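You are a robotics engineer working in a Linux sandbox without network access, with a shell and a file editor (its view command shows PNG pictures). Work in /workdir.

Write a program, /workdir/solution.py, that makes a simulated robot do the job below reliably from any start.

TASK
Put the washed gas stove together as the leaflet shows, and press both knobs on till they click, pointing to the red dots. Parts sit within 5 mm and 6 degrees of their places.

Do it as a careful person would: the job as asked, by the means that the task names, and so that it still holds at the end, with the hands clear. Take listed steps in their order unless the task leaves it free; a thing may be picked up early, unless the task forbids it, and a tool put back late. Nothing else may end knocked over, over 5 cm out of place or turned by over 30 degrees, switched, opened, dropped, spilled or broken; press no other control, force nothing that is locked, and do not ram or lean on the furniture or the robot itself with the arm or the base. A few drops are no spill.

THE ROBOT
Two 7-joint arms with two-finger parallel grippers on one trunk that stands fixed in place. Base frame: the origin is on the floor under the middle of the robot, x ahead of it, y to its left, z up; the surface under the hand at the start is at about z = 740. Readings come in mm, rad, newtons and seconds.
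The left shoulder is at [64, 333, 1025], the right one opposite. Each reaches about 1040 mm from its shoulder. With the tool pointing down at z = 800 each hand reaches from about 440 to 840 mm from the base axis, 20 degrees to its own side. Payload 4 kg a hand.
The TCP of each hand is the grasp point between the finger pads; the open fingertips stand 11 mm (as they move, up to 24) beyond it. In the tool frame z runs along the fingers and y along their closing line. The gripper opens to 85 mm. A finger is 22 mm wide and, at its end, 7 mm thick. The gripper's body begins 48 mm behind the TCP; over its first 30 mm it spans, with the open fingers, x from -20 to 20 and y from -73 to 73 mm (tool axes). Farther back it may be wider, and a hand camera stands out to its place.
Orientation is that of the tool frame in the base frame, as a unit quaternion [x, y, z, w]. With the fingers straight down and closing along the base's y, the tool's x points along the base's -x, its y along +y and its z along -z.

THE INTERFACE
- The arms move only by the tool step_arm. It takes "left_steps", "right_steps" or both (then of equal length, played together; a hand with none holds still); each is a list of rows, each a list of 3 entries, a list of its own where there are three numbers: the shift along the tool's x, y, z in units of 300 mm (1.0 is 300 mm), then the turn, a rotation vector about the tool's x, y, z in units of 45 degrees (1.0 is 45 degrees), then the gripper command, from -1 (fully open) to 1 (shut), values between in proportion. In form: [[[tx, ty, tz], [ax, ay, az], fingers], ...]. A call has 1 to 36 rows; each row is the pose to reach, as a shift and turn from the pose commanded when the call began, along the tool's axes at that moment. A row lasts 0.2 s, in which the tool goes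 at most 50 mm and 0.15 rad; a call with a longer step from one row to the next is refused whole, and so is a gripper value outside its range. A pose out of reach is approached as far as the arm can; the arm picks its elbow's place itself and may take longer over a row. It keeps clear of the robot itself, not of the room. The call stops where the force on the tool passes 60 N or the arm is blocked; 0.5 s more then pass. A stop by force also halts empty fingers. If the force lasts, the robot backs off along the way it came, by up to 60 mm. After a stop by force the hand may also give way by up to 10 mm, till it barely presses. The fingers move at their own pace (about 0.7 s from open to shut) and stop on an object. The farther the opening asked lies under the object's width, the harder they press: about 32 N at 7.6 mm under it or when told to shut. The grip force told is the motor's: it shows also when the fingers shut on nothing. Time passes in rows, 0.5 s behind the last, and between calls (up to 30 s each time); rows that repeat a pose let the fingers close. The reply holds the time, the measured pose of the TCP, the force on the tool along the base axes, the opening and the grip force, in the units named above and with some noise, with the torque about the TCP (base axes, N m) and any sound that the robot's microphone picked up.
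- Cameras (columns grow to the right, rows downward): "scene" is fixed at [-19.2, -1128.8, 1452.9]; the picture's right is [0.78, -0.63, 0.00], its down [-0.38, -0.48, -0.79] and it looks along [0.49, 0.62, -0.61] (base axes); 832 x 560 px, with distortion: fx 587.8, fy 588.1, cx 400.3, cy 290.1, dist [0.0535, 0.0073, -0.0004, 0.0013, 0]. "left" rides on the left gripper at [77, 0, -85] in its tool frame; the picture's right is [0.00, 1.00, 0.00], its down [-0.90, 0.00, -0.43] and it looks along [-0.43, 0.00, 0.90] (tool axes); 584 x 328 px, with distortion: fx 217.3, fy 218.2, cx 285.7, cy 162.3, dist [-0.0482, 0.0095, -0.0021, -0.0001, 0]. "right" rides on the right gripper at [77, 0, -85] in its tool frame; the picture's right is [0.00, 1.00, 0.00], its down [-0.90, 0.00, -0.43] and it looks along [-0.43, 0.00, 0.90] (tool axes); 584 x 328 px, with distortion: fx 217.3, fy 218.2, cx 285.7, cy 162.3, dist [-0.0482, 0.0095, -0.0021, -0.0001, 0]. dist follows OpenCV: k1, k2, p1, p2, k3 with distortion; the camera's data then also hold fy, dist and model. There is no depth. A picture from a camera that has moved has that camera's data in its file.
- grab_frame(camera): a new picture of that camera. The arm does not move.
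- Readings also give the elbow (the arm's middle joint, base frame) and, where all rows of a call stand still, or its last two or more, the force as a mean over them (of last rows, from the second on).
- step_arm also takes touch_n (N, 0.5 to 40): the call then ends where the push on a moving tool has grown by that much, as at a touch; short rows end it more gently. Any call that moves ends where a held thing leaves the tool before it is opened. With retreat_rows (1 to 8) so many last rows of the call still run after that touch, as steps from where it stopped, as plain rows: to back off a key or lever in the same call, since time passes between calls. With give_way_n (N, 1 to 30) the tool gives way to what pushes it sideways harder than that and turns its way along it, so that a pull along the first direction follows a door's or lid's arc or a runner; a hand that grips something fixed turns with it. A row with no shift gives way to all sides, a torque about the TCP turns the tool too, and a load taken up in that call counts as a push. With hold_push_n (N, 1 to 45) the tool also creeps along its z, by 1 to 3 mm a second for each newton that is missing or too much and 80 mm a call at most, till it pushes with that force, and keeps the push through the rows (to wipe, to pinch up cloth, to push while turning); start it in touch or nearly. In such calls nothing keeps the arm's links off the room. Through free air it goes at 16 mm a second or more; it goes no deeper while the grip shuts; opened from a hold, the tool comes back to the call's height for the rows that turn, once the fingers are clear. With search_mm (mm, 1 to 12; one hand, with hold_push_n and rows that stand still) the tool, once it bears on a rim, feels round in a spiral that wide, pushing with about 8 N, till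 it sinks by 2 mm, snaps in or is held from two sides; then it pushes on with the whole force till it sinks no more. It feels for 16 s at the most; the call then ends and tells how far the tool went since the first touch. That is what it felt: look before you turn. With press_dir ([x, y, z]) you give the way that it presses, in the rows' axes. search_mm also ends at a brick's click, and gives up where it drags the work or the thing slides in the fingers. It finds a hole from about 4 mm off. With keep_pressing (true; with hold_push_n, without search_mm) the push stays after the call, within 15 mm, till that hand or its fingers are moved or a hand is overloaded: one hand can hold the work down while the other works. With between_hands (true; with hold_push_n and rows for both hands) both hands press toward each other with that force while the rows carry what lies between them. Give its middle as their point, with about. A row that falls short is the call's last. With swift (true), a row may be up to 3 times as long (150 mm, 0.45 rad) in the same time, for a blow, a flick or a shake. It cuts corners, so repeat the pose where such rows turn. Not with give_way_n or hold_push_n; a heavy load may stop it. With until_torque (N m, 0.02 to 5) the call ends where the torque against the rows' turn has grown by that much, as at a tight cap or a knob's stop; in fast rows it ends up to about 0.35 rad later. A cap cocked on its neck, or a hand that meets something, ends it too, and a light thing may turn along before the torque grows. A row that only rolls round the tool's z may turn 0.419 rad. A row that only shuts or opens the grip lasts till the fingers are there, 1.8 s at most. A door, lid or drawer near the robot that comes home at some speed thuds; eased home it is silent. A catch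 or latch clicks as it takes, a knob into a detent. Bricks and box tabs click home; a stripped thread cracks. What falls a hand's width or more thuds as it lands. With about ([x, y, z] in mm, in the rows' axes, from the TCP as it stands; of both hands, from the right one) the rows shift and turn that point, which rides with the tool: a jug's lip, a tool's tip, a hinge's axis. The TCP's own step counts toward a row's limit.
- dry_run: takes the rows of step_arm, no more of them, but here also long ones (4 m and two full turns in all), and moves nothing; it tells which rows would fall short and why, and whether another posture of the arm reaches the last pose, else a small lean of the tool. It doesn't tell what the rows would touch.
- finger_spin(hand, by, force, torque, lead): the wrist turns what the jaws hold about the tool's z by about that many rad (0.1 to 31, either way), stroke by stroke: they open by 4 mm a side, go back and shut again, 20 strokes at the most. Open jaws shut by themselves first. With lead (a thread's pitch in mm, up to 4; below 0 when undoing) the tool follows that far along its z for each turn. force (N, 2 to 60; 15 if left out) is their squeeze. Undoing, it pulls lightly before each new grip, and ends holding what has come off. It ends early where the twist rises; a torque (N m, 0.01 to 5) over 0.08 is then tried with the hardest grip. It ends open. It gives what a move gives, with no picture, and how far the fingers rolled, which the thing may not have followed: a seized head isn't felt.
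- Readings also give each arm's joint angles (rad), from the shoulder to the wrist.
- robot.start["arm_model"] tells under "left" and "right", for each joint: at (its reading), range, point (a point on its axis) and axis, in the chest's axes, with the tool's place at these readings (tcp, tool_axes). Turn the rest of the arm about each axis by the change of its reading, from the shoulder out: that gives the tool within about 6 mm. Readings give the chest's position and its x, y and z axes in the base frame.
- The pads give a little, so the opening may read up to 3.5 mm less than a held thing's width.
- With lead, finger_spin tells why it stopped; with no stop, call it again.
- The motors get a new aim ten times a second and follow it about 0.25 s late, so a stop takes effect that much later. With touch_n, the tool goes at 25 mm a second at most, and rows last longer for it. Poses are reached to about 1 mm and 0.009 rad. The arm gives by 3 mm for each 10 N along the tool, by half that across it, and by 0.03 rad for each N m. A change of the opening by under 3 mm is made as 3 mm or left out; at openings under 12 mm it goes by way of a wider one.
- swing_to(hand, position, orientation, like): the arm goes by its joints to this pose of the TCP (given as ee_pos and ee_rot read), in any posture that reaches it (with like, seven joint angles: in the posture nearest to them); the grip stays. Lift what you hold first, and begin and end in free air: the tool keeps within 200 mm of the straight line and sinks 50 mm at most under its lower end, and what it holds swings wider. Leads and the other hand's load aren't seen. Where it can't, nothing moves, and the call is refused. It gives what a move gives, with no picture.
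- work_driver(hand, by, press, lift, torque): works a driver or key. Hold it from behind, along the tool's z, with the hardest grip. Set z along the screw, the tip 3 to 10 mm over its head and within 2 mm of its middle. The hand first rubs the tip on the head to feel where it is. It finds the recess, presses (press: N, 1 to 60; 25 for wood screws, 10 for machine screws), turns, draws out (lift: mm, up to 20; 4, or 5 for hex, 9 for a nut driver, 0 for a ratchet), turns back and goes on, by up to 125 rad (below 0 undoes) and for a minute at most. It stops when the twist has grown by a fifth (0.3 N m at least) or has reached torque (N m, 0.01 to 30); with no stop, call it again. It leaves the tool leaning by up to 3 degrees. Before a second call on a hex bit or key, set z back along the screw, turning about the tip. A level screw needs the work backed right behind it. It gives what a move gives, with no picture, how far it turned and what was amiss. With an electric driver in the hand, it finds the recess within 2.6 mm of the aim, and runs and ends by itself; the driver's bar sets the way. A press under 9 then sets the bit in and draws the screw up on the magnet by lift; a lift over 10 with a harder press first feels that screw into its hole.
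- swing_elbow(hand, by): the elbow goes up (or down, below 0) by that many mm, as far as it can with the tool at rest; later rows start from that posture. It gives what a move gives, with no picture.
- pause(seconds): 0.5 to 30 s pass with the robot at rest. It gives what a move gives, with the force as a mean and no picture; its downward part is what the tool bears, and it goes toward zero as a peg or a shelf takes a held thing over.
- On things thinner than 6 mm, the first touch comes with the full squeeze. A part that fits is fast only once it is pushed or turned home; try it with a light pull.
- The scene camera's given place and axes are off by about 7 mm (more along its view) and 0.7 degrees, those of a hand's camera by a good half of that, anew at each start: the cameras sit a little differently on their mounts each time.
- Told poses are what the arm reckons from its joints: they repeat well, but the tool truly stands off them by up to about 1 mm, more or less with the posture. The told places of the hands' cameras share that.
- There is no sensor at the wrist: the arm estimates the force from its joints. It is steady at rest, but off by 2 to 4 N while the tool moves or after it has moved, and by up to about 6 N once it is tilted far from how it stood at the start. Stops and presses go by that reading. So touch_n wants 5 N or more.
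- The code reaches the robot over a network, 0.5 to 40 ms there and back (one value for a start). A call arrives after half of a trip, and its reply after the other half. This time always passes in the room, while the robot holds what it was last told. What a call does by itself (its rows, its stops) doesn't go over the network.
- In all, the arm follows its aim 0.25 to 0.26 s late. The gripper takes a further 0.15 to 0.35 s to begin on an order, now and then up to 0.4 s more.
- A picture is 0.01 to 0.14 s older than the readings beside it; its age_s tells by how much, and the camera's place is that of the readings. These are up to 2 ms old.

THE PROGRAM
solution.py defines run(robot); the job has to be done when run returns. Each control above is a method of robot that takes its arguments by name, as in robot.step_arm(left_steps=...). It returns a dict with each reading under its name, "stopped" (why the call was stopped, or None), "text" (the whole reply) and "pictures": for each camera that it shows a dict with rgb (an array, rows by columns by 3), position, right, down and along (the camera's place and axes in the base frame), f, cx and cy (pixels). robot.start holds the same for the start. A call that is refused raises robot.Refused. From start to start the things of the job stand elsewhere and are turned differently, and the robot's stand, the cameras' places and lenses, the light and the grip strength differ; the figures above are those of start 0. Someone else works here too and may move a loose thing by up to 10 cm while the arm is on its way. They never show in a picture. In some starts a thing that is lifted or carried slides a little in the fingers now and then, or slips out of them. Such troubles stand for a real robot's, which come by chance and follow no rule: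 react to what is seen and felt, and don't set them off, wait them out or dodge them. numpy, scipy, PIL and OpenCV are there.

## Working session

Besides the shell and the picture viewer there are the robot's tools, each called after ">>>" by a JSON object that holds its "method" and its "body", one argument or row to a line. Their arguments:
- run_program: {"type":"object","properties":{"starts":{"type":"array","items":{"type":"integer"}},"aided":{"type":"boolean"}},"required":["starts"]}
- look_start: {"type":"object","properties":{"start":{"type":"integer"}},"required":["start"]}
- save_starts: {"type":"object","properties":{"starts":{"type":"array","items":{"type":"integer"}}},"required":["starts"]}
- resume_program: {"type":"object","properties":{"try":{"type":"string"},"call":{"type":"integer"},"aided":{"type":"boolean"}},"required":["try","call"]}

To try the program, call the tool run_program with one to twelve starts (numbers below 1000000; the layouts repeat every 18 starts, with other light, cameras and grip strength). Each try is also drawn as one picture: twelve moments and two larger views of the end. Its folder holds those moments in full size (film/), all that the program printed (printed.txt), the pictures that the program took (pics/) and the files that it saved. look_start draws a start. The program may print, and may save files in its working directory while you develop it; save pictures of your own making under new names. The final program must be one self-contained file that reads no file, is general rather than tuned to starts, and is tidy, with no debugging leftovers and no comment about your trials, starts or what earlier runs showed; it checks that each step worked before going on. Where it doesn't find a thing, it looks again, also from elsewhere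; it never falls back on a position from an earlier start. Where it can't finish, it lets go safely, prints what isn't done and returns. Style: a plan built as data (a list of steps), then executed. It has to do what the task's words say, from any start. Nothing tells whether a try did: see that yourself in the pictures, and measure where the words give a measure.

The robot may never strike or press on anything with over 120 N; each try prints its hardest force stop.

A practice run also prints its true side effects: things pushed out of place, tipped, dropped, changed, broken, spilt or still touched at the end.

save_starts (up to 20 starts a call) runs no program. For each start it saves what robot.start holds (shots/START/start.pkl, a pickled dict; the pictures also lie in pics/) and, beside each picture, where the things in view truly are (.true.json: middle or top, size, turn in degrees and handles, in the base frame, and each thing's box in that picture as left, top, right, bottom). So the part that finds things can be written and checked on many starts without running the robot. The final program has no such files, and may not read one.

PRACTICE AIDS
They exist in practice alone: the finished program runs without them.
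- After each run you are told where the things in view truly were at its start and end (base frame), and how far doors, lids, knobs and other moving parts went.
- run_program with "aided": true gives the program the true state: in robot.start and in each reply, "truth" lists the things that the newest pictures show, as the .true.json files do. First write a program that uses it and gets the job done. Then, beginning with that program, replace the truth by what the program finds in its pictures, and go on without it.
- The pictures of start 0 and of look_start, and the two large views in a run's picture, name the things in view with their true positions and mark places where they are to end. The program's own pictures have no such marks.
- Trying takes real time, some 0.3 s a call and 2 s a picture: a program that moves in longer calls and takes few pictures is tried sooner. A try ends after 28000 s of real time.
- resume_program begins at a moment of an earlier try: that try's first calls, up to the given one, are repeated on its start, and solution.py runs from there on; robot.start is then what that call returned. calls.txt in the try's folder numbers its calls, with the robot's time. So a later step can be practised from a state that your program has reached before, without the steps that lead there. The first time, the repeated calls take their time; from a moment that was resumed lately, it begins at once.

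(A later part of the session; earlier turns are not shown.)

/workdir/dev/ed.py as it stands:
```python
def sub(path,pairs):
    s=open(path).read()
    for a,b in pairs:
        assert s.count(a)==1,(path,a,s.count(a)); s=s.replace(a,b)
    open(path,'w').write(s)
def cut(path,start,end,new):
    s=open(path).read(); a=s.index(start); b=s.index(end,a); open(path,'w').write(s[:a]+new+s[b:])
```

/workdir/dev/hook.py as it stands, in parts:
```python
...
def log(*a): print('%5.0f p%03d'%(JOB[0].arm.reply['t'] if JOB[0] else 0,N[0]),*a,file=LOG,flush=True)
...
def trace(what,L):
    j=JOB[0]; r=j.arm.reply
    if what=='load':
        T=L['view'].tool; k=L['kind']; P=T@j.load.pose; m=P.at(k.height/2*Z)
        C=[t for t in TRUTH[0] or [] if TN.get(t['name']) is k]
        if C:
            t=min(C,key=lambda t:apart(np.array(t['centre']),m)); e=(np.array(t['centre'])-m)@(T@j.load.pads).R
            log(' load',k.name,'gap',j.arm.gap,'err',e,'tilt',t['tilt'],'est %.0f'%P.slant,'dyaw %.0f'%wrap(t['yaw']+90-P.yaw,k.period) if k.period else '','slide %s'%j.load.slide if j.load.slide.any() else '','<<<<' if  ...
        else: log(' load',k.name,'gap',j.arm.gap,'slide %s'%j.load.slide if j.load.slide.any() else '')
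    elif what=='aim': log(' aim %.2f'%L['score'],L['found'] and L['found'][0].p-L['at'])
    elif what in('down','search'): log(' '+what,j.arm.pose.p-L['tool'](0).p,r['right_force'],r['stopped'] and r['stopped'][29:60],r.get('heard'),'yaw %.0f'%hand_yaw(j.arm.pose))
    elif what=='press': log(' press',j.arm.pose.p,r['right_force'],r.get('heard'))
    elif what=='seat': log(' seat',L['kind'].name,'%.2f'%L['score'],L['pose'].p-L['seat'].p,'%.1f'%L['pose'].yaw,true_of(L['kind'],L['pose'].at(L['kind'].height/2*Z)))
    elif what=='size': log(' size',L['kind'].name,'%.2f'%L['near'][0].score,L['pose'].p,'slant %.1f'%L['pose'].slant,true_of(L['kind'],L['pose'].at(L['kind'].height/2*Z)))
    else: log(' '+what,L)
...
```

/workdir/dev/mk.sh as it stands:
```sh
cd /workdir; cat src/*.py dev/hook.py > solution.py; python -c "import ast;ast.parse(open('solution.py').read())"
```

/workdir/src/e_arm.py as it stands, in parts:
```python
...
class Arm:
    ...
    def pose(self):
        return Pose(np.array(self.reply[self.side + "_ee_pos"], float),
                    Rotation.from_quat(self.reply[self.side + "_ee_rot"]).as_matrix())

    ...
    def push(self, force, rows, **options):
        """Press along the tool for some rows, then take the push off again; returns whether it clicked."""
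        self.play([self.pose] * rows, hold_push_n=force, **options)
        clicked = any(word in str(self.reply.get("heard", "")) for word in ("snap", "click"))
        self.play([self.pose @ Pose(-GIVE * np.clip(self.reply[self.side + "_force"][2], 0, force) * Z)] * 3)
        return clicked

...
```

View /workdir/pics/a.png

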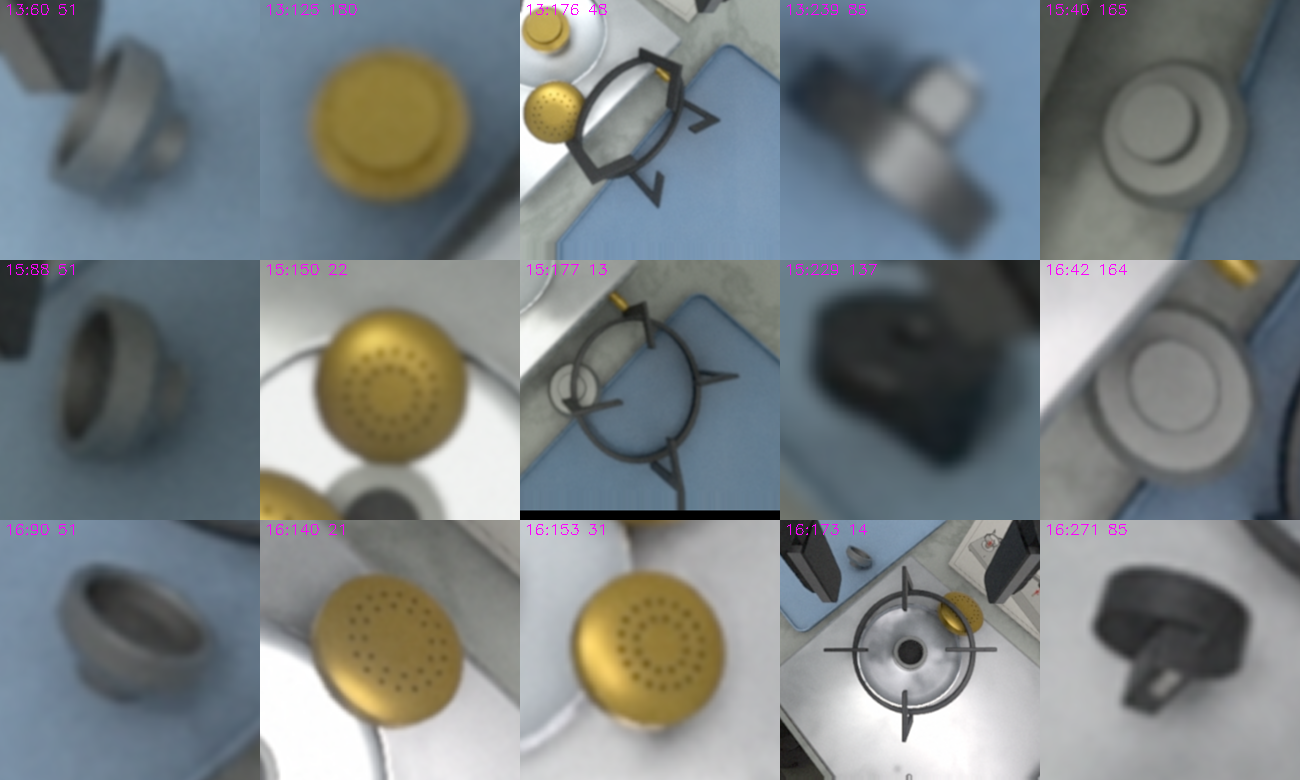

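>>> {"method": "run_program", "body": {
  "starts": [32,33,34,35,36,37,38,39,40,41,42,43]
}}

```text
start 32: the program ran to its end; ended at 447 s after 296 calls; force stops 0; side effects: none; picture: runs/018_start32/film.png
truly, at the start (base frame, mm): gas stove middle [450.0, -351.0, 784.0], turned -90.0 degrees; drip tray middle [389.0, -727.0, 750.0], turned -41.0 degrees; large burner head middle [494.0, -866.0, 757.0], turned -41.0 degrees; large brass burner cap middle [383.0, -863.0, 754.0], turned -41.0 degrees; pan support middle [575.0, -730.0, 770.0], turned -41.0 degrees; drip tray middle [445.0, -14.0, 750.0], turned -39.0 degrees; small burner head middle [524.0, 140.0, 757.0], turned -39.0 degrees; small brass burner cap middle [416.0, 119.0, 754.0], turned -39.0 degrees; pan support middle [628.0, 21.0, 770.0], turned -39.0 degrees; stove knob middle [599.0, -864.0, 756.0], turned -61.0 degrees; stove knob middle [628.0, 157.0, 756.0], turned -109.0 degrees; light blue tray middle [538.0, 56.0, 745.0], turned -84.0 degrees
truly, at the end (base frame, mm): gas stove middle [450.0, -351.0, 784.0], turned -90.0 degrees; drip tray middle [475.0, -466.0, 821.0], turned -41.0 degrees; large burner head middle [474.0, -216.0, 830.0], turned -41.0 degrees; large brass burner cap middle [473.0, -216.0, 847.0], turned -41.0 degrees; pan support middle [475.0, -466.0, 841.0], turned -45.0 degrees; drip tray middle [474.0, -215.0, 821.0], turned -38.0 degrees; small burner head middle [474.0, -467.0, 830.0], turned -39.0 degrees; small brass burner cap middle [474.0, -468.0, 847.0], turned -39.0 degrees; pan support middle [474.0, -215.0, 841.0], turned -45.0 degrees; stove knob middle [352.0, -386.0, 829.0], turned -89.0 degrees; stove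 knob middle [352.0, -296.0, 829.0], turned -90.0 degrees; blue glass cloth middle [381.0, 327.0, 760.0], its own corners [[422.0, 265.0, 753.0], [351.0, 303.0, 741.0], [343.0, 368.0, 741.0], [437.0, 340.0, 757.0]], 21% lying open; leaflet middle [715.0, -328.0, 873.0], turned -90.0 degrees; red dishcloth middle [529.0, 338.0, 757.0], its own corners [[539.0, 346.0, 741.0], [503.0, 308.0, 741.0], [513.0, 406.0, 755.0], [588.0, 378.0, 741.0]], 21% lying open; blue tray middle [493.0, -781.0, 745.0], turned -86.0 degrees
The stove is put together.

start 33: the program ran to its end; ended at 457 s after 302 calls; force stops 0; side effects: none; picture: runs/018_start33/film.png
truly, at the start (base frame, mm): gas stove middle [450.0, -451.0, 784.0], turned -90.0 degrees; drip tray middle [350.0, -804.0, 750.0], turned -46.0 degrees; large burner head middle [442.0, -951.0, 757.0], turned -46.0 degrees; large brass burner cap middle [333.0, -939.0, 754.0], turned -46.0 degrees; pan support middle [534.0, -822.0, 770.0], turned -46.0 degrees; drip tray middle [382.0, -80.0, 750.0], turned -44.0 degrees; small burner head middle [474.0, 67.0, 757.0], turned -44.0 degrees; small brass burner cap middle [364.0, 55.0, 754.0], turned -44.0 degrees; pan support middle [566.0, -61.0, 770.0], turned -44.0 degrees; stove knob middle [547.0, -957.0, 756.0], turned -66.0 degrees; stove knob middle [579.0, 74.0, 756.0], turned -114.0 degrees; light blue tray middle [481.0, -18.0, 745.0], turned -89.0 degrees; leaflet middle [735.0, -442.0, 873.0], turned -91.0 degrees; blue glass cloth middle [381.0, 227.0, 760.0], its own corners [[422.0, 165.0, 753.0], [351.0, 203.0, 741.0], [343.0, 268.0, 741.0], [437.0, 240.0, 757.0]], 21% lying open
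truly, at the end (base frame, mm): gas stove middle [450.0, -451.0, 784.0], turned -90.0 degrees; drip tray middle [476.0, -565.0, 821.0], turned -45.0 degrees; large burner head middle [475.0, -316.0, 830.0], turned -46.0 degrees; large brass burner cap middle [474.0, -317.0, 847.0], turned -45.0 degrees; pan support middle [476.0, -565.0, 841.0], turned -45.0 degrees; drip tray middle [474.0, -316.0, 821.0], turned -43.0 degrees; small burner head middle [474.0, -567.0, 830.0], turned -44.0 degrees; small brass burner cap middle [474.0, -567.0, 847.0], turned -44.0 degrees; pan support middle [474.0, -316.0, 841.0], turned -44.0 degrees; stove knob middle [352.0, -486.0, 829.0], turned -90.0 degrees; stove knob middle [352.0, -396.0, 829.0], turned -90.0 degrees; blue glass cloth middle [381.0, 227.0, 760.0], its own corners [[422.0, 165.0, 753.0], [351.0, 203.0, 741.0], [343.0, 268.0, 741.0], [437.0, 240.0, 757.0]], 21% lying open; leaflet middle [735.0, -442.0, 873.0], turned -91.0 degrees; red dishcloth middle [529.0, 238.0, 757.0], its own corners [[539.0, 246.0, 741.0], [503.0, 208.0, 741.0], [513.0, 306.0, 755.0], [588.0, 278.0, 741.0]], 21% lying open; blue tray middle [449.0, -866.0, 745.0], turned -91.0 degrees
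The stove is put together.

start 34: the program ran to its end; ended at 488 s after 317 calls; force stops 0; side effects: none; picture: runs/018_start34/film.png
truly, at the start (base frame, mm): gas stove middle [500.0, -400.0, 784.0], turned -90.0 degrees; drip tray middle [418.0, -750.0, 750.0], turned -41.0 degrees; large burner head middle [522.0, -889.0, 757.0], turned -41.0 degrees; large brass burner cap middle [411.0, -886.0, 754.0], turned -41.0 degrees; pan support middle [603.0, -753.0, 770.0], turned -41.0 degrees; drip tray middle [507.0, -40.0, 750.0], turned -46.0 degrees; small burner head middle [606.0, 103.0, 757.0], turned -46.0 degrees; small brass burner cap middle [496.0, 95.0, 754.0], turned -46.0 degrees; pan support middle [692.0, -30.0, 770.0], turned -46.0 degrees; stove knob middle [627.0, -887.0, 756.0], turned -61.0 degrees; stove knob middle [711.0, 105.0, 756.0], turned -116.0 degrees; light blue tray middle [609.0, 17.0, 745.0], turned -91.0 degrees; blue glass cloth middle [431.0, 278.0, 760.0], its own corners [[472.0, 216.0, 753.0], [401.0, 253.0, 741.0], [393.0, 319.0, 741.0], [487.0, 290.0, 757.0]], 21% lying open; red dishcloth middle [579.0, 288.0, 757.0], its own corners [[589.0, 296.0, 741.0], [553.0, 258.0, 741.0], [563.0, 356.0, 755.0], [638.0, 328.0, 741.0]], 21% lying open
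truly, at the end (base frame, mm): gas stove middle [500.0, -400.0, 784.0], turned -90.0 degrees; drip tray middle [525.0, -515.0, 821.0], turned -41.0 degrees; large burner head middle [525.0, -265.0, 830.0], turned -26.0 degrees; large brass burner cap middle [525.0, -265.0, 847.0], turned -41.0 degrees; pan support middle [526.0, -515.0, 841.0], turned -45.0 degrees; drip tray middle [525.0, -266.0, 821.0], turned -46.0 degrees; small burner head middle [524.0, -515.0, 830.0], turned -46.0 degrees; small brass burner cap middle [524.0, -515.0, 847.0], turned -46.0 degrees; pan support middle [524.0, -266.0, 841.0], turned -45.0 degrees; stove knob middle [402.0, -436.0, 829.0], turned -90.0 degrees; stove knob middle [402.0, -346.0, 829.0], turned -90.0 degrees; blue glass cloth middle [431.0, 278.0, 760.0], its own corners [[472.0, 216.0, 753.0], [401.0, 253.0, 741.0], [393.0, 319.0, 741.0], [487.0, 290.0, 757.0]], 21% lying open; leaflet middle [797.0, -400.0, 873.0], turned -90.0 degrees; blue tray middle [521.0, -803.0, 745.0], turned -86.0 degrees; red dishcloth middle [579.0, 288.0, 757.0], its own corners [[589.0, 296.0, 741.0], [553.0, 258.0, 741.0], [563.0, 356.0, 755.0], [638.0, 328.0, 741.0]], 21% lying open
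fit the knob on the left: the fingers missed the knob
The stove is put together.

start 35: the program ran to its end; ended at 512 s after 330 calls; force stops 0; side effects: none; picture: runs/018_start35/film.png
truly, at the start (base frame, mm): gas stove middle [450.0, -351.0, 784.0], turned -90.0 degrees; drip tray middle [440.0, -682.0, 750.0], turned -50.0 degrees; large burner head middle [521.0, -835.0, 757.0], turned -50.0 degrees; large brass burner cap middle [412.0, -815.0, 754.0], turned -50.0 degrees; pan support middle [623.0, -714.0, 770.0], turned -50.0 degrees; drip tray middle [378.0, 20.0, 750.0], turned -43.0 degrees; small burner head middle [468.0, 168.0, 757.0], turned -43.0 degrees; small brass burner cap middle [359.0, 155.0, 754.0], turned -43.0 degrees; pan support middle [563.0, 41.0, 770.0], turned -43.0 degrees; stove knob middle [625.0, -850.0, 756.0], turned -70.0 degrees; stove knob middle [573.0, 177.0, 756.0], turned -113.0 degrees; light blue tray middle [476.0, 83.0, 745.0], turned -88.0 degrees
truly, at the end (base frame, mm): gas stove middle [450.0, -350.0, 784.0], turned -90.0 degrees; drip tray middle [475.0, -466.0, 821.0], turned -51.0 degrees; large burner head middle [474.0, -216.0, 830.0], turned -50.0 degrees; large brass burner cap middle [474.0, -217.0, 847.0], turned -50.0 degrees; pan support middle [476.0, -467.0, 841.0], turned -45.0 degrees; drip tray middle [474.0, -216.0, 821.0], turned -43.0 degrees; small burner head middle [475.0, -466.0, 830.0], turned -43.0 degrees; small brass burner cap middle [474.0, -467.0, 847.0], turned -43.0 degrees; pan support middle [474.0, -216.0, 841.0], turned -45.0 degrees; stove knob middle [352.0, -386.0, 829.0], turned -90.0 degrees; stove knob middle [352.0, -296.0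, 829.0], turned -90.0 degrees; blue glass cloth middle [381.0, 327.0, 760.0], its own corners [[422.0, 265.0, 753.0], [351.0, 303.0, 741.0], [343.0, 368.0, 741.0], [437.0, 340.0, 757.0]], 21% lying open; red dishcloth middle [529.0, 338.0, 757.0], its own corners [[539.0, 346.0, 741.0], [503.0, 308.0, 741.0], [513.0, 406.0, 755.0], [588.0, 378.0, 741.0]], 21% lying open; leaflet middle [734.0, -336.0, 873.0], turned -85.0 degrees; blue tray middle [534.0, -751.0, 745.0], turned -95.0 degrees
fit the knob on the right: the knob did not click
The stove is put together.

start 36: the program ran to its end; ended at 449 s after 293 calls; force stops 0; side effects: none; picture: runs/018_start36/film.png
truly, at the start (base frame, mm): gas stove middle [450.0, -351.0, 784.0], turned -90.0 degrees; drip tray middle [383.0, -742.0, 750.0], turned -32.0 degrees; large burner head middle [509.0, -861.0, 757.0], turned -32.0 degrees; large brass burner cap middle [399.0, -877.0, 754.0], turned -32.0 degrees; pan support middle [566.0, -714.0, 770.0], turned -32.0 degrees; drip tray middle [419.0, 16.0, 750.0], turned -46.0 degrees; small burner head middle [518.0, 159.0, 757.0], turned -46.0 degrees; small brass burner cap middle [407.0, 152.0, 754.0], turned -46.0 degrees; pan support middle [605.0, 27.0, 770.0], turned -46.0 degrees; stove knob middle [612.0, -842.0, 756.0], turned -52.0 degrees; stove knob middle [623.0, 162.0, 756.0], turned -116.0 degrees; light blue tray middle [521.0, 74.0, 745.0], turned -91.0 degrees; leaflet middle [730.0, -366.0, 873.0], turned -87.0 degrees; blue tray middle [494.0, -777.0, 745.0], turned -77.0 degrees
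truly, at the end (base frame, mm): gas stove middle [450.0, -350.0, 784.0], turned -90.0 degrees; drip tray middle [475.0, -466.0, 821.0], turned -31.0 degrees; large burner head middle [474.0, -217.0, 830.0], turned -31.0 degrees; large brass burner cap middle [474.0, -218.0, 847.0], turned -32.0 degrees; pan support middle [476.0, -467.0, 841.0], turned -45.0 degrees; drip tray middle [475.0, -215.0, 821.0], turned -46.0 degrees; small burner head middle [475.0, -467.0, 830.0], turned -47.0 degrees; small brass burner cap middle [474.0, -467.0, 847.0], turned -46.0 degrees; pan support middle [475.0, -215.0, 841.0], turned -45.0 degrees; stove knob middle [352.0, -386.0, 829.0], turned -90.0 degrees; stove knob middle [352.0, -296.0, 829.0], turned -90.0 degrees; blue glass cloth middle [381.0, 327.0, 760.0], its own corners [[422.0, 265.0, 753.0], [351.0, 303.0, 741.0], [343.0, 368.0, 741.0], [437.0, 340.0, 757.0]], 21% lying open; leaflet middle [730.0, -366.0, 873.0], turned -87.0 degrees; red dishcloth middle [529.0, 338.0, 757.0], its own corners [[539.0, 346.0, 741.0], [503.0, 308.0, 741.0], [513.0, 406.0, 755.0], [588.0, 378.0, 741.0]], 21% lying open; blue tray middle [494.0, -777.0, 745.0], turned -77.0 degrees
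The stove is put together.

start 37: the program ran to its end; ended at 453 s after 295 calls; force stops 0; side effects: none; picture: runs/018_start37/film.png
truly, at the start (base frame, mm): gas stove middle [450.0, -350.0, 784.0], turned -90.0 degrees; drip tray middle [420.0, -683.0, 750.0], turned -58.0 degrees; large burner head middle [480.0, -846.0, 757.0], turned -58.0 degrees; large brass burner cap middle [375.0, -811.0, 754.0], turned -58.0 degrees; pan support middle [597.0, -739.0, 770.0], turned -58.0 degrees; drip tray middle [396.0, -7.0, 750.0], turned -41.0 degrees; small burner head middle [482.0, 144.0, 757.0], turned -41.0 degrees; small brass burner cap middle [373.0, 127.0, 754.0], turned -41.0 degrees; pan support middle [580.0, 20.0, 770.0], turned -41.0 degrees; stove knob middle [582.0, -874.0, 756.0], turned -78.0 degrees; stove knob middle [587.0, 155.0, 756.0], turned -111.0 degrees; light blue tray middle [493.0, 59.0, 745.0], turned -86.0 degrees; blue tray middle [504.0, -764.0, 745.0], turned -103.0 degrees; blue glass cloth middle [381.0, 327.0, 760.0], its own corners [[422.0, 266.0, 753.0], [350.0, 303.0, 741.0], [343.0, 368.0, 741.0], [437.0, 340.0, 757.0]], 21% lying open
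truly, at the end (base frame, mm): gas stove middle [450.0, -350.0, 784.0], turned -90.0 degrees; drip tray middle [475.0, -466.0, 821.0], turned -58.0 degrees; large burner head middle [474.0, -216.0, 830.0], turned -57.0 degrees; large brass burner cap middle [474.0, -216.0, 847.0], turned -58.0 degrees; pan support middle [476.0, -466.0, 841.0], turned -45.0 degrees; drip tray middle [475.0, -215.0, 821.0], turned -40.0 degrees; small burner head middle [474.0, -466.0, 830.0], turned -41.0 degrees; small brass burner cap middle [473.0, -467.0, 847.0], turned -41.0 degrees; pan support middle [475.0, -215.0, 841.0], turned -45.0 degrees; stove knob middle [352.0, -386.0, 829.0], turned -90.0 degrees; stove knob middle [352.0, -296.0, 829.0], turned -90.0 degrees; blue glass cloth middle [381.0, 327.0, 760.0], its own corners [[422.0, 266.0, 753.0], [350.0, 303.0, 741.0], [343.0, 368.0, 741.0], [437.0, 340.0, 757.0]], 21% lying open; leaflet middle [710.0, -332.0, 873.0], turned -89.0 degrees; red dishcloth middle [529.0, 338.0, 757.0], its own corners [[539.0, 346.0, 741.0], [503.0, 308.0, 741.0], [513.0, 406.0, 755.0], [588.0, 378.0, 741.0]], 21% lying open; blue tray middle [504.0, -764.0, 745.0], turned -103.0 degrees
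The stove is put together.

start 38: the program ran to its end; ended at 455 s after 300 calls; force stops 0; side effects: none; picture: runs/018_start38/film.png
truly, at the start (base frame, mm): gas stove middle [450.0, -350.0, 784.0], turned -90.0 degrees; drip tray middle [332.0, -748.0, 750.0], turned -28.0 degrees; large burner head middle [466.0, -858.0, 757.0], turned -28.0 degrees; large brass burner cap middle [359.0, -881.0, 754.0], turned -28.0 degrees; pan support middle [513.0, -707.0, 770.0], turned -28.0 degrees; drip tray middle [386.0, 0.0, 750.0], turned -47.0 degrees; small burner head middle [486.0, 141.0, 757.0], turned -47.0 degrees; small brass burner cap middle [376.0, 135.0, 754.0], turned -47.0 degrees; pan support middle [572.0, 8.0, 770.0], turned -47.0 degrees; stove knob middle [568.0, -831.0, 756.0], turned -48.0 degrees; stove knob middle [591.0, 143.0, 756.0], turned -117.0 degrees; light blue tray middle [488.0, 56.0, 745.0], turned -92.0 degrees; blue tray middle [446.0, -775.0, 745.0], turned -73.0 degrees; leaflet middle [722.0, -354.0, 873.0], turned -86.0 degrees
truly, at the end (base frame, mm): gas stove middle [450.0, -350.0, 784.0], turned -90.0 degrees; drip tray middle [475.0, -466.0, 821.0], turned -27.0 degrees; large burner head middle [474.0, -216.0, 830.0], turned -28.0 degrees; large brass burner cap middle [474.0, -215.0, 847.0], turned -28.0 degrees; pan support middle [476.0, -466.0, 841.0], turned -45.0 degrees; drip tray middle [474.0, -217.0, 821.0], turned -48.0 degrees; small burner head middle [475.0, -465.0, 830.0], turned -47.0 degrees; small brass burner cap middle [474.0, -466.0, 847.0], turned -47.0 degrees; pan support middle [474.0, -215.0, 841.0], turned -46.0 degrees; stove knob middle [352.0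, -386.0, 829.0], turned -90.0 degrees; stove knob middle [352.0, -296.0, 829.0], turned -90.0 degrees; blue glass cloth middle [381.0, 327.0, 760.0], its own corners [[422.0, 266.0, 753.0], [350.0, 303.0, 741.0], [343.0, 368.0, 741.0], [437.0, 340.0, 757.0]], 21% lying open; leaflet middle [722.0, -354.0, 873.0], turned -86.0 degrees; red dishcloth middle [529.0, 338.0, 757.0], its own corners [[539.0, 346.0, 741.0], [503.0, 308.0, 741.0], [513.0, 406.0, 755.0], [588.0, 378.0, 741.0]], 21% lying open; blue tray middle [446.0, -775.0, 745.0], turned -73.0 degrees
The stove is put together.

start 39: the program ran to its end; ended at 431 s after 283 calls; force stops 0; side effects: none; picture: runs/018_start39/film.png
truly, at the start (base frame, mm): gas stove middle [400.0, -351.0, 784.0], turned -90.0 degrees; drip tray middle [327.0, -698.0, 750.0], turned -49.0 degrees; large burner head middle [411.0, -850.0, 757.0], turned -49.0 degrees; large brass burner cap middle [302.0, -832.0, 754.0], turned -49.0 degrees; pan support middle [510.0, -727.0, 770.0], turned -49.0 degrees; drip tray middle [351.0, 6.0, 750.0], turned -43.0 degrees; small burner head middle [441.0, 154.0, 757.0], turned -43.0 degrees; small brass burner cap middle [331.0, 141.0, 754.0], turned -43.0 degrees; pan support middle [535.0, 27.0, 770.0], turned -43.0 degrees; stove knob middle [515.0, -863.0, 756.0], turned -69.0 degrees; stove knob middle [546.0, 163.0, 756.0], turned -113.0 degrees; light blue tray middle [449.0, 70.0, 745.0], turned -88.0 degrees; blue tray middle [422.0, -765.0, 745.0], turned -94.0 degrees
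truly, at the end (base frame, mm): gas stove middle [400.0, -351.0, 784.0], turned -90.0 degrees; drip tray middle [425.0, -466.0, 821.0], turned -48.0 degrees; large burner head middle [424.0, -216.0, 830.0], turned -49.0 degrees; large brass burner cap middle [423.0, -217.0, 847.0], turned -49.0 degrees; pan support middle [426.0, -466.0, 841.0], turned -45.0 degrees; drip tray middle [424.0, -216.0, 821.0], turned -42.0 degrees; small burner head middle [424.0, -466.0, 830.0], turned -43.0 degrees; small brass burner cap middle [423.0, -467.0, 847.0], turned -43.0 degrees; pan support middle [425.0, -215.0, 841.0], turned -45.0 degrees; stove knob middle [302.0, -386.0, 829.0], turned -89.0 degrees; stove knob middle [302.0, -296.0, 829.0], turned -90.0 degrees; blue glass cloth middle [331.0, 327.0, 760.0], its own corners [[372.0, 265.0, 753.0], [301.0, 303.0, 741.0], [293.0, 368.0, 741.0], [387.0, 340.0, 757.0]], 21% lying open; red dishcloth middle [479.0, 338.0, 757.0], its own corners [[489.0, 346.0, 741.0], [453.0, 308.0, 741.0], [463.0, 406.0, 755.0], [538.0, 378.0, 741.0]], 21% lying open; leaflet middle [698.0, -349.0, 873.0], turned -89.0 degrees; blue tray middle [422.0, -765.0, 745.0], turned -94.0 degrees
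The stove is put together.

start 40: the program ran to its end; ended at 497 s after 327 calls; force stops 0; side effects: none; picture: runs/018_start40/film.png
truly, at the start (base frame, mm): gas stove middle [500.0, -350.0, 784.0], turned -90.0 degrees; drip tray middle [452.0, -677.0, 750.0], turned -50.0 degrees; large burner head middle [534.0, -830.0, 757.0], turned -50.0 degrees; large brass burner cap middle [425.0, -810.0, 754.0], turned -50.0 degrees; pan support middle [635.0, -709.0, 770.0], turned -50.0 degrees; drip tray middle [429.0, 7.0, 750.0], turned -44.0 degrees; small burner head middle [521.0, 155.0, 757.0], turned -44.0 degrees; small brass burner cap middle [411.0, 142.0, 754.0], turned -44.0 degrees; pan support middle [614.0, 27.0, 770.0], turned -44.0 degrees; stove knob middle [638.0, -845.0, 756.0], turned -70.0 degrees; stove knob middle [626.0, 162.0, 756.0], turned -114.0 degrees; light blue tray middle [528.0, 70.0, 745.0], turned -89.0 degrees; leaflet middle [794.0, -332.0, 873.0], turned -90.0 degrees; blue tray middle [546.0, -746.0, 745.0], turned -95.0 degrees; blue glass cloth middle [431.0, 328.0, 760.0], its own corners [[472.0, 266.0, 753.0], [400.0, 303.0, 741.0], [393.0, 369.0, 741.0], [487.0, 340.0, 757.0]], 21% lying open
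truly, at the end (base frame, mm): gas stove middle [500.0, -350.0, 784.0], turned -90.0 degrees; drip tray middle [525.0, -465.0, 821.0], turned -50.0 degrees; large burner head middle [525.0, -215.0, 830.0], turned -50.0 degrees; large brass burner cap middle [524.0, -215.0, 847.0], turned -50.0 degrees; pan support middle [525.0, -465.0, 841.0], turned -45.0 degrees; drip tray middle [523.0, -215.0, 821.0], turned -44.0 degrees; small burner head middle [524.0, -466.0, 830.0], turned -43.0 degrees; small brass burner cap middle [523.0, -466.0, 847.0], turned -44.0 degrees; pan support middle [524.0, -215.0, 841.0], turned -45.0 degrees; stove knob middle [402.0, -386.0, 829.0], turned -90.0 degrees; stove knob middle [402.0, -296.0, 829.0], turned -90.0 degrees; blue glass cloth middle [431.0, 328.0, 760.0], its own corners [[472.0, 266.0, 753.0], [400.0, 303.0, 741.0], [393.0, 369.0, 741.0], [487.0, 340.0, 757.0]], 21% lying open; blue tray middle [546.0, -746.0, 745.0], turned -95.0 degrees; leaflet middle [794.0, -332.0, 873.0], turned -90.0 degrees; red dishcloth middle [579.0, 338.0, 757.0], its own corners [[589.0, 346.0, 741.0], [553.0, 308.0, 741.0], [563.0, 406.0, 755.0], [638.0, 378.0, 741.0]], 21% lying open
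fit the knob on the left: the fingers missed the knob
The stove is put together.

start 41: the program ran to its end; ended at 456 s after 304 calls; force stops 0; side effects: none; picture: runs/018_start41/film.png
truly, at the start (base frame, mm): gas stove middle [450.0, -351.0, 784.0], turned -90.0 degrees; drip tray middle [407.0, -678.0, 750.0], turned -49.0 degrees; large burner head middle [493.0, -829.0, 757.0], turned -49.0 degrees; large brass burner cap middle [384.0, -812.0, 754.0], turned -49.0 degrees; pan support middle [591.0, -705.0, 770.0], turned -49.0 degrees; drip tray middle [495.0, -25.0, 750.0], turned -41.0 degrees; small burner head middle [579.0, 127.0, 757.0], turned -41.0 degrees; small brass burner cap middle [470.0, 109.0, 754.0], turned -41.0 degrees; pan support middle [678.0, 4.0, 770.0], turned -41.0 degrees; stove knob middle [597.0, -840.0, 756.0], turned -69.0 degrees; stove knob middle [683.0, 140.0, 756.0], turned -111.0 degrees; light blue tray middle [590.0, 43.0, 745.0], turned -86.0 degrees; leaflet middle [747.0, -360.0, 873.0], turned -89.0 degrees; blue tray middle [503.0, -744.0, 745.0], turned -94.0 degrees
truly, at the end (base frame, mm): gas stove middle [450.0, -351.0, 784.0], turned -90.0 degrees; drip tray middle [474.0, -467.0, 821.0], turned -48.0 degrees; large burner head middle [474.0, -217.0, 830.0], turned -48.0 degrees; large brass burner cap middle [474.0, -218.0, 847.0], turned -48.0 degrees; pan support middle [475.0, -466.0, 841.0], turned -45.0 degrees; drip tray middle [475.0, -216.0, 821.0], turned -41.0 degrees; small burner head middle [474.0, -467.0, 830.0], turned -41.0 degrees; small brass burner cap middle [474.0, -468.0, 847.0], turned -51.0 degrees; pan support middle [474.0, -216.0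, 841.0], turned -45.0 degrees; stove knob middle [352.0, -386.0, 829.0], turned -90.0 degrees; stove knob middle [352.0, -296.0, 829.0], turned -90.0 degrees; blue glass cloth middle [381.0, 327.0, 760.0], its own corners [[422.0, 265.0, 753.0], [351.0, 303.0, 741.0], [343.0, 368.0, 741.0], [437.0, 340.0, 757.0]], 21% lying open; red dishcloth middle [529.0, 338.0, 757.0], its own corners [[539.0, 346.0, 741.0], [503.0, 308.0, 741.0], [513.0, 406.0, 755.0], [588.0, 378.0, 741.0]], 21% lying open; leaflet middle [747.0, -360.0, 873.0], turned -89.0 degrees; blue tray middle [503.0, -744.0, 745.0], turned -94.0 degrees
fit the small burner cap on the right: the small burner cap is no longer where it was
The stove is put together.

start 42: the program ran to its end; ended at 528 s after 350 calls; force stops 0; side effects: none; picture: runs/018_start42/film.png
truly, at the start (base frame, mm): gas stove middle [400.0, -351.0, 784.0], turned -90.0 degrees; drip tray middle [367.0, -686.0, 750.0], turned -52.0 degrees; large burner head middle [445.0, -841.0, 757.0], turned -52.0 degrees; large brass burner cap middle [337.0, -818.0, 754.0], turned -52.0 degrees; pan support middle [550.0, -722.0, 770.0], turned -52.0 degrees; drip tray middle [452.0, -19.0, 750.0], turned -38.0 degrees; small burner head middle [530.0, 136.0, 757.0], turned -38.0 degrees; small brass burner cap middle [421.0, 113.0, 754.0], turned -38.0 degrees; pan support middle [634.0, 17.0, 770.0], turned -38.0 degrees; stove knob middle [549.0, -858.0, 756.0], turned -72.0 degrees; stove knob middle [633.0, 153.0, 756.0], turned -108.0 degrees; light blue tray middle [544.0, 52.0, 745.0], turned -83.0 degrees; leaflet middle [678.0, -357.0, 873.0], turned -94.0 degrees
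truly, at the end (base frame, mm): gas stove middle [400.0, -351.0, 784.0], turned -90.0 degrees; drip tray middle [425.0, -465.0, 821.0], turned -51.0 degrees; large burner head middle [425.0, -216.0, 830.0], turned -51.0 degrees; large brass burner cap middle [424.0, -217.0, 847.0], turned -52.0 degrees; pan support middle [426.0, -465.0, 841.0], turned -45.0 degrees; drip tray middle [424.0, -216.0, 821.0], turned -39.0 degrees; small burner head middle [425.0, -466.0, 830.0], turned -38.0 degrees; small brass burner cap middle [425.0, -466.0, 847.0], turned -38.0 degrees; pan support middle [423.0, -216.0, 841.0], turned -45.0 degrees; stove knob middle [302.0, -386.0, 829.0], turned -90.0 degrees; stove knob middle [302.0, -296.0, 829.0], turned -90.0 degrees; blue glass cloth middle [331.0, 327.0, 760.0], its own corners [[372.0, 265.0, 753.0], [301.0, 303.0, 741.0], [293.0, 368.0, 741.0], [387.0, 340.0, 757.0]], 21% lying open; red dishcloth middle [479.0, 338.0, 757.0], its own corners [[489.0, 346.0, 741.0], [453.0, 308.0, 741.0], [463.0, 406.0, 755.0], [538.0, 378.0, 741.0]], 21% lying open; leaflet middle [678.0, -357.0, 873.0], turned -94.0 degrees; blue tray middle [460.0, -757.0, 745.0], turned -97.0 degrees
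fit the drip tray on the right: the fingers missed the drip tray
fit the knob on the right: the knob did not click
The stove is put together.

start 43: the program ran to its end; ended at 463 s after 311 calls; force stops 0; side effects: none; picture: runs/018_start43/film.png
truly, at the start (base frame, mm): gas stove middle [450.0, -401.0, 784.0], turned -90.0 degrees; drip tray middle [371.0, -788.0, 750.0], turned -32.0 degrees; large burner head middle [496.0, -907.0, 757.0], turned -32.0 degrees; large brass burner cap middle [387.0, -923.0, 754.0], turned -32.0 degrees; pan support middle [554.0, -760.0, 770.0], turned -32.0 degrees; drip tray middle [436.0, -42.0, 750.0], turned -42.0 degrees; small burner head middle [525.0, 107.0, 757.0], turned -42.0 degrees; small brass burner cap middle [415.0, 92.0, 754.0], turned -42.0 degrees; pan support middle [620.0, -19.0, 770.0], turned -42.0 degrees; stove knob middle [600.0, -888.0, 756.0], turned -52.0 degrees; stove knob middle [629.0, 117.0, 756.0], turned -112.0 degrees; light blue tray middle [534.0, 23.0, 745.0], turned -87.0 degrees; blue glass cloth middle [381.0, 277.0, 760.0], its own corners [[422.0, 215.0, 753.0], [351.0, 253.0, 741.0], [343.0, 318.0, 741.0], [437.0, 290.0, 757.0]], 21% lying open; blue tray middle [482.0, -823.0, 745.0], turned -77.0 degrees; red dishcloth middle [529.0, 288.0, 757.0], its own corners [[539.0, 296.0, 741.0], [503.0, 258.0, 741.0], [513.0, 356.0, 755.0], [588.0, 328.0, 741.0]], 21% lying open; leaflet middle [720.0, -381.0, 873.0], turned -85.0 degrees
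truly, at the end (base frame, mm): gas stove middle [450.0, -401.0, 784.0], turned -90.0 degrees; drip tray middle [475.0, -515.0, 821.0], turned -31.0 degrees; large burner head middle [475.0, -266.0, 830.0], turned -17.0 degrees; large brass burner cap middle [474.0, -267.0, 847.0], turned -31.0 degrees; pan support middle [476.0, -515.0, 841.0], turned -45.0 degrees; drip tray middle [475.0, -264.0, 821.0], turned -41.0 degrees; small burner head middle [475.0, -517.0, 830.0], turned -42.0 degrees; small brass burner cap middle [475.0, -518.0, 847.0], turned -42.0 degrees; pan support middle [476.0, -265.0, 841.0], turned -45.0 degrees; stove knob middle [352.0, -436.0, 829.0], turned -89.0 degrees; stove knob middle [352.0, -346.0, 829.0], turned -89.0 degrees; blue glass cloth middle [381.0, 277.0, 760.0], its own corners [[422.0, 215.0, 753.0], [351.0, 253.0, 741.0], [343.0, 318.0, 741.0], [437.0, 290.0, 757.0]], 21% lying open; leaflet middle [720.0, -381.0, 873.0], turned -85.0 degrees; red dishcloth middle [529.0, 288.0, 757.0], its own corners [[539.0, 296.0, 741.0], [503.0, 258.0, 741.0], [513.0, 356.0, 755.0], [588.0, 328.0, 741.0]], 21% lying open; blue tray middle [482.0, -823.0, 745.0], turned -77.0 degrees
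The stove is put together.
```

```bash
cd /workdir && python - <<'E'
exec(open('dev/ed.py').read())
sub('src/e_arm.py',[("""        clicked = any(word in""","""        trace("press", locals())
        clicked = any(word in""")])
sub('dev/hook.py',[("log(' press',j.arm.pose.p,r['right_force'],r.get('heard'))","log(' press',j.arm.pose.p,r['right_force'],r.get('heard'),r['stopped'],'gap',j.arm.gap)")])
E
sh dev/mk.sh
```

```text
(no output)
```

>>> {"method": "run_program", "body": {
  "starts": [35,42],
  "aided": true
}}

```text
start 35: the program ran to its end; ended at 457 s after 301 calls; force stops 0; side effects: none; picture: runs/019_start35/film.png
truly, at the start (base frame, mm): gas stove middle [450.0, -351.0, 784.0], turned -90.0 degrees; drip tray middle [440.0, -682.0, 750.0], turned -50.0 degrees; large burner head middle [521.0, -835.0, 757.0], turned -50.0 degrees; large brass burner cap middle [412.0, -815.0, 754.0], turned -50.0 degrees; pan support middle [623.0, -714.0, 770.0], turned -50.0 degrees; drip tray middle [378.0, 20.0, 750.0], turned -43.0 degrees; small burner head middle [468.0, 168.0, 757.0], turned -43.0 degrees; small brass burner cap middle [359.0, 155.0, 754.0], turned -43.0 degrees; pan support middle [563.0, 41.0, 770.0], turned -43.0 degrees; stove knob middle [625.0, -850.0, 756.0], turned -70.0 degrees; stove knob middle [573.0, 177.0, 756.0], turned -113.0 degrees; light blue tray middle [476.0, 83.0, 745.0], turned -88.0 degrees
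truly, at the end (base frame, mm): gas stove middle [450.0, -350.0, 784.0], turned -90.0 degrees; drip tray middle [476.0, -466.0, 821.0], turned -49.0 degrees; large burner head middle [475.0, -217.0, 830.0], turned -50.0 degrees; large brass burner cap middle [475.0, -217.0, 847.0], turned -50.0 degrees; pan support middle [476.0, -465.0, 841.0], turned -45.0 degrees; drip tray middle [475.0, -216.0, 821.0], turned -43.0 degrees; small burner head middle [475.0, -466.0, 830.0], turned -43.0 degrees; small brass burner cap middle [474.0, -467.0, 847.0], turned -42.0 degrees; pan support middle [475.0, -216.0, 841.0], turned -45.0 degrees; stove knob middle [352.0, -386.0, 829.0], turned -89.0 degrees; stove knob middle [352.0, -296.0, 829.0], turned -90.0 degrees; blue glass cloth middle [381.0, 327.0, 760.0], its own corners [[422.0, 265.0, 753.0], [351.0, 303.0, 741.0], [343.0, 368.0, 741.0], [437.0, 340.0, 757.0]], 21% lying open; red dishcloth middle [529.0, 338.0, 757.0], its own corners [[539.0, 346.0, 741.0], [503.0, 308.0, 741.0], [513.0, 406.0, 755.0], [588.0, 378.0, 741.0]], 21% lying open; leaflet middle [734.0, -336.0, 873.0], turned -85.0 degrees; blue tray middle [534.0, -751.0, 745.0], turned -95.0 degrees
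The stove is put together.

start 42: the program ran to its end; ended at 467 s after 308 calls; force stops 0; side effects: none; picture: runs/019_start42/film.png
truly, at the start (base frame, mm): gas stove middle [400.0, -351.0, 784.0], turned -90.0 degrees; drip tray middle [367.0, -686.0, 750.0], turned -52.0 degrees; large burner head middle [445.0, -841.0, 757.0], turned -52.0 degrees; large brass burner cap middle [337.0, -818.0, 754.0], turned -52.0 degrees; pan support middle [550.0, -722.0, 770.0], turned -52.0 degrees; drip tray middle [452.0, -19.0, 750.0], turned -38.0 degrees; small burner head middle [530.0, 136.0, 757.0], turned -38.0 degrees; small brass burner cap middle [421.0, 113.0, 754.0], turned -38.0 degrees; pan support middle [634.0, 17.0, 770.0], turned -38.0 degrees; stove knob middle [549.0, -858.0, 756.0], turned -72.0 degrees; stove knob middle [633.0, 153.0, 756.0], turned -108.0 degrees; light blue tray middle [544.0, 52.0, 745.0], turned -83.0 degrees; leaflet middle [678.0, -357.0, 873.0], turned -94.0 degrees
truly, at the end (base frame, mm): gas stove middle [400.0, -351.0, 784.0], turned -90.0 degrees; drip tray middle [425.0, -467.0, 821.0], turned -51.0 degrees; large burner head middle [424.0, -215.0, 830.0], turned -51.0 degrees; large brass burner cap middle [424.0, -215.0, 847.0], turned -51.0 degrees; pan support middle [425.0, -467.0, 841.0], turned -45.0 degrees; drip tray middle [424.0, -216.0, 821.0], turned -38.0 degrees; small burner head middle [424.0, -465.0, 830.0], turned -38.0 degrees; small brass burner cap middle [423.0, -465.0, 847.0], turned -38.0 degrees; pan support middle [424.0, -216.0, 841.0], turned -45.0 degrees; stove knob middle [302.0, -386.0, 829.0], turned -90.0 degrees; stove knob middle [302.0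, -296.0, 829.0], turned -90.0 degrees; blue glass cloth middle [331.0, 327.0, 760.0], its own corners [[372.0, 265.0, 753.0], [301.0, 303.0, 741.0], [293.0, 368.0, 741.0], [387.0, 340.0, 757.0]], 21% lying open; red dishcloth middle [479.0, 338.0, 757.0], its own corners [[489.0, 346.0, 741.0], [453.0, 308.0, 741.0], [463.0, 406.0, 755.0], [538.0, 378.0, 741.0]], 21% lying open; leaflet middle [678.0, -357.0, 873.0], turned -94.0 degrees; blue tray middle [460.0, -757.0, 745.0], turned -97.0 degrees
fit the knob on the left: the fingers missed the knob
The stove is put together.
```

```bash
cd /workdir && for s in 35 42; do echo == $s; awk '/grasp knob/{f=1} f' runs/019_start$s/log.txt | cut -c1-190; done
```

```text
== 35
  328 p066 grasp knob None
  328 p066 grasp knob (array([572.1, 175.2, 771.6]), 38, 8)
  330 p067  size knob 0.88 [572.7 176.  745. ] slant 0.6 true-est [ 0.2  0.9 -1. ] tilt 0
  337 p068  load knob gap 34.4 err [-0.   0.7  0.2] tilt 0 est 0 dyaw -1  
  344 p069  load knob gap 34.4 err [-0.2 -0.1  0.6] tilt 0 est 0 dyaw -1  
  354 p070 over [378.2  19.5 743.6] ['knob 0.94 [378.  19. 744.]']
  354 p070 grasp knob (array([377.9,  18.9, 783.4]), 28, 0)
  357 p071  size knob 0.91 [377.8  19.  744.1] slant 0.3 true-est [ 0.2  0.  -0.1] tilt 0
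  364 p072  load knob gap 10.1 err [0.3 0.4 0.2] tilt 0 est 0 dyaw 0  
  371 p073  load knob gap 10.1 err [0.1 0.  0.5] tilt 0 est 0 dyaw -0  
  373 p074  load knob gap 10.1 err [ 0.5  0.  -0.3] tilt 0 est 0 dyaw 0  
  373 p074  aim 0.94 [ 0.   0.9 -0. ]
  376 p075  load knob gap 10.1 err [ 0.6  0.2 -0.1] tilt 0 est 0 dyaw 0  
  378 p075  down [0.1 0.1 1.7] [1.7, -0.3, 0.6] : the force on the tool changed None yaw -0
  381 p075   heard/stop snap None [ 351.7 -296.   856.8]
  381 p075  press [ 351.7 -296.   856.8] [-3.5, -0.5, 25.9] snap None gap 10.1
  388 p076  seat knob 0.93 [-0.   0.7  0. ] 0.3 true-est [0.5 0.2 0.2] tilt 0
  392 p077 over [ 625.3 -850.3  744. ] ['knob 0.94 [ 625. -851.  744.]']
  392 p077 grasp knob None
  392 p077 grasp knob (array([ 621.6, -850.2,  772.3]), -9, 16)
  395 p078  size knob 0.92 [ 625.3 -850.4  742.8] slant 0.1 true-est [-0.3  0.4  1.2] tilt 0
  401 p079  load knob gap 34.7 err [0.4 0.3 0.2] tilt 0 est 0 dyaw 1  
  408 p080  load knob gap 34.7 err [0.3 0.1 0.1] tilt 0 est 0 dyaw 0  
  418 p081 over [ 439.3 -682.   743.7] ['knob 0.85 [ 439. -682.  744.]']
  418 p081 grasp knob (array([ 439.2, -682.1,  783.7]), 44, 0)
  421 p082  size knob 0.90 [ 439.1 -682.4  743.9] slant 2.3 true-est [0.5 0.2 0.1] tilt 0
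  428 p083  load knob gap 10.1 err [-0.2  0.3  0.2] tilt 1 est 0 dyaw 0  
  434 p084  load knob gap 10.1 err [-0.2 -0.1  0.3] tilt 1 est 1 dyaw -0  
  436 p085  load knob gap 10.1 err [ 0.7 -0.5  0.9] tilt 1 est 0 dyaw 0  
  436 p085  aim 0.99 [-0.3  1.  -0. ]
  441 p086  load knob gap 10.1 err [ 0.8 -0.4  0.6] tilt 0 est 0 dyaw 1  
  443 p087  load knob gap 10.1 err [0.4 0.3 0.8] tilt 1 est 0 dyaw 1  
  446 p087  down [-0.   0.2  1.4] [0.8, -0.4, 1.4] : the force on the tool changed None yaw 0
  448 p087   heard/stop snap None [ 351.4 -386.1  855.9]
  448 p087  press [ 351.4 -386.1  855.9] [-1.6, 1.1, 24.3] snap None gap 10.1
  455 p088  seat knob 0.92 [0.3 0.7 0. ] 0.6 true-est [-0.1  0.2  0.2] tilt 0
  457 p088 END
  457 p088 PRINT The stove is put together.
== 42
  318 p067 grasp knob None
  318 p067 grasp knob (array([632.2, 149.7, 771.6]), 41, 8)
  320 p068  size knob 0.89 [633.4 150.6 744.2] slant 1.0 true-est [-0.3  2.1 -0.2] tilt 0
  327 p069  load knob gap 34.7 err [ 1.2  1.8 -0.4] tilt 0 est 0 dyaw -0  
  334 p070  load knob gap 34.7 err [ 1.2  0.7 -0.7] tilt 0 est 0 dyaw -0  
  344 p071 over [452.  -20.5 744.9] ['knob 0.93 [452. -20. 744.]']
  344 p071 grasp knob (array([452. , -20.1, 783.7]), 29, 0)
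  347 p072  size knob 0.91 [452.  -19.9 743.9] slant 1.3 true-est [-0.8  1.1  0.1] tilt 0
  357 p072 PRINT fit the knob on the left: the fingers missed the knob
  359 p073 over [452.  -20.5 744.9] ['knob 0.92 [509. -23. 744.]']
  359 p073 grasp knob (array([509.1, -23.2, 783.4]), 24, 0)
  362 p074  size knob 0.93 [508.8 -23.1 744. ] slant 0.8 true-est [ 0.3  1.1 -0. ] tilt 0
  369 p075  load knob gap 9.9 err [ 0.5  0.4 -0.4] tilt 1 est 0 dyaw -0  
  377 p076  load knob gap 9.9 err [-0.6  0.7 -0.8] tilt 0 est 0 dyaw 1  
  378 p077  load knob gap 9.9 err [-0.5  1.2 -1.3] tilt 1 est 0 dyaw 0  
  378 p077  aim 0.99 [ 0.4 -0.1 -0. ]
  380 p078  load knob gap 9.9 err [-0.1  1.  -1. ] tilt 1 est 0 dyaw 0  
  382 p078  down [-0.2  0.3  2. ] [-0.8, -0.5, 1.1] : the force on the tool changed None yaw -0
  385 p078   heard/stop snap None [ 301.8 -296.6  857.8]
  385 p078  press [ 301.8 -296.6  857.8] [-6.2, 0.8, 25.1] snap None gap 9.9
  392 p079  seat knob 0.93 [ 0.1 -0.1 -0. ] -0.3 true-est [-0.6  0.8 -0.4] tilt 0
  397 p080 over [ 547.  -858.5  743.9] ['knob 0.93 [ 547. -859.  744.]']
  397 p080 grasp knob None
  397 p080 grasp knob (array([ 545.9, -859.2,  771.8]), 18, 8)
  400 p081  size knob 0.93 [ 547.9 -858.7  742.8] slant 1.4 true-est [0.8 0.6 1.2] tilt 0
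  406 p082  load knob gap 36.0 err [1.8 1.  0.6] tilt 0 est 0 dyaw 0  
  413 p083  load knob gap 36.0 err [ 1.7  1.  -0.4] tilt 0 est 0 dyaw 1  
  423 p084 over [ 366.4 -686.9  744. ] ['knob 0.80 [ 367. -687.  745.]']
  423 p084 grasp knob (array([ 366.7, -687.2,  784.2]), 31, 0)
  425 p085  size knob 0.89 [ 366.7 -687.3  744.3] slant 2.3 true-est [-0.   1.  -0.3] tilt 0
  432 p086  load knob gap 9.9 err [ 1.2 -0.3 -0.4] tilt 0 est 0 dyaw -0  
  439 p087  load knob gap 9.9 err [-0.1  1.1 -1.4] tilt 0 est 0 dyaw -0  
  440 p088  load knob gap 9.9 err [ 0.   1.3 -1.1] tilt 0 est 0 dyaw -1  
  440 p088  aim 0.98 [ 0.4 -0.1  0. ]
  445 p089  load knob gap 9.9 err [-0.2  1.1 -0.6] tilt 0 est 0 dyaw -1  
  446 p089  down [ 0.4 -0.2 10.3] [0.4, 0.2, 0.3] : the force on the tool changed None yaw -1
  454 p089  press [ 302.  -387.8  858.3] [0.8, 0.2, 2.3] None stopped in row 5 (right hand): it sank and bears again, or is held from two sides; the commanded pose is now the measured one ga
  455 p089  search [-0.7 -0.9  2.5] [0.4, 0.1, 0.1] None None yaw -0
  457 p089   heard/stop snap None [ 301.7 -387.6  857.1]
  457 p089  press [ 301.7 -387.6  857.1] [-3.2, 1.9, 26.2] snap None gap 9.9
  465 p090  seat knob 0.92 [ 0.3 -0.4 -0. ] -0.3 true-est [-0.4  1.2 -0.4] tilt 0
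  467 p090 END
  467 p090 PRINT The stove is put together.
```

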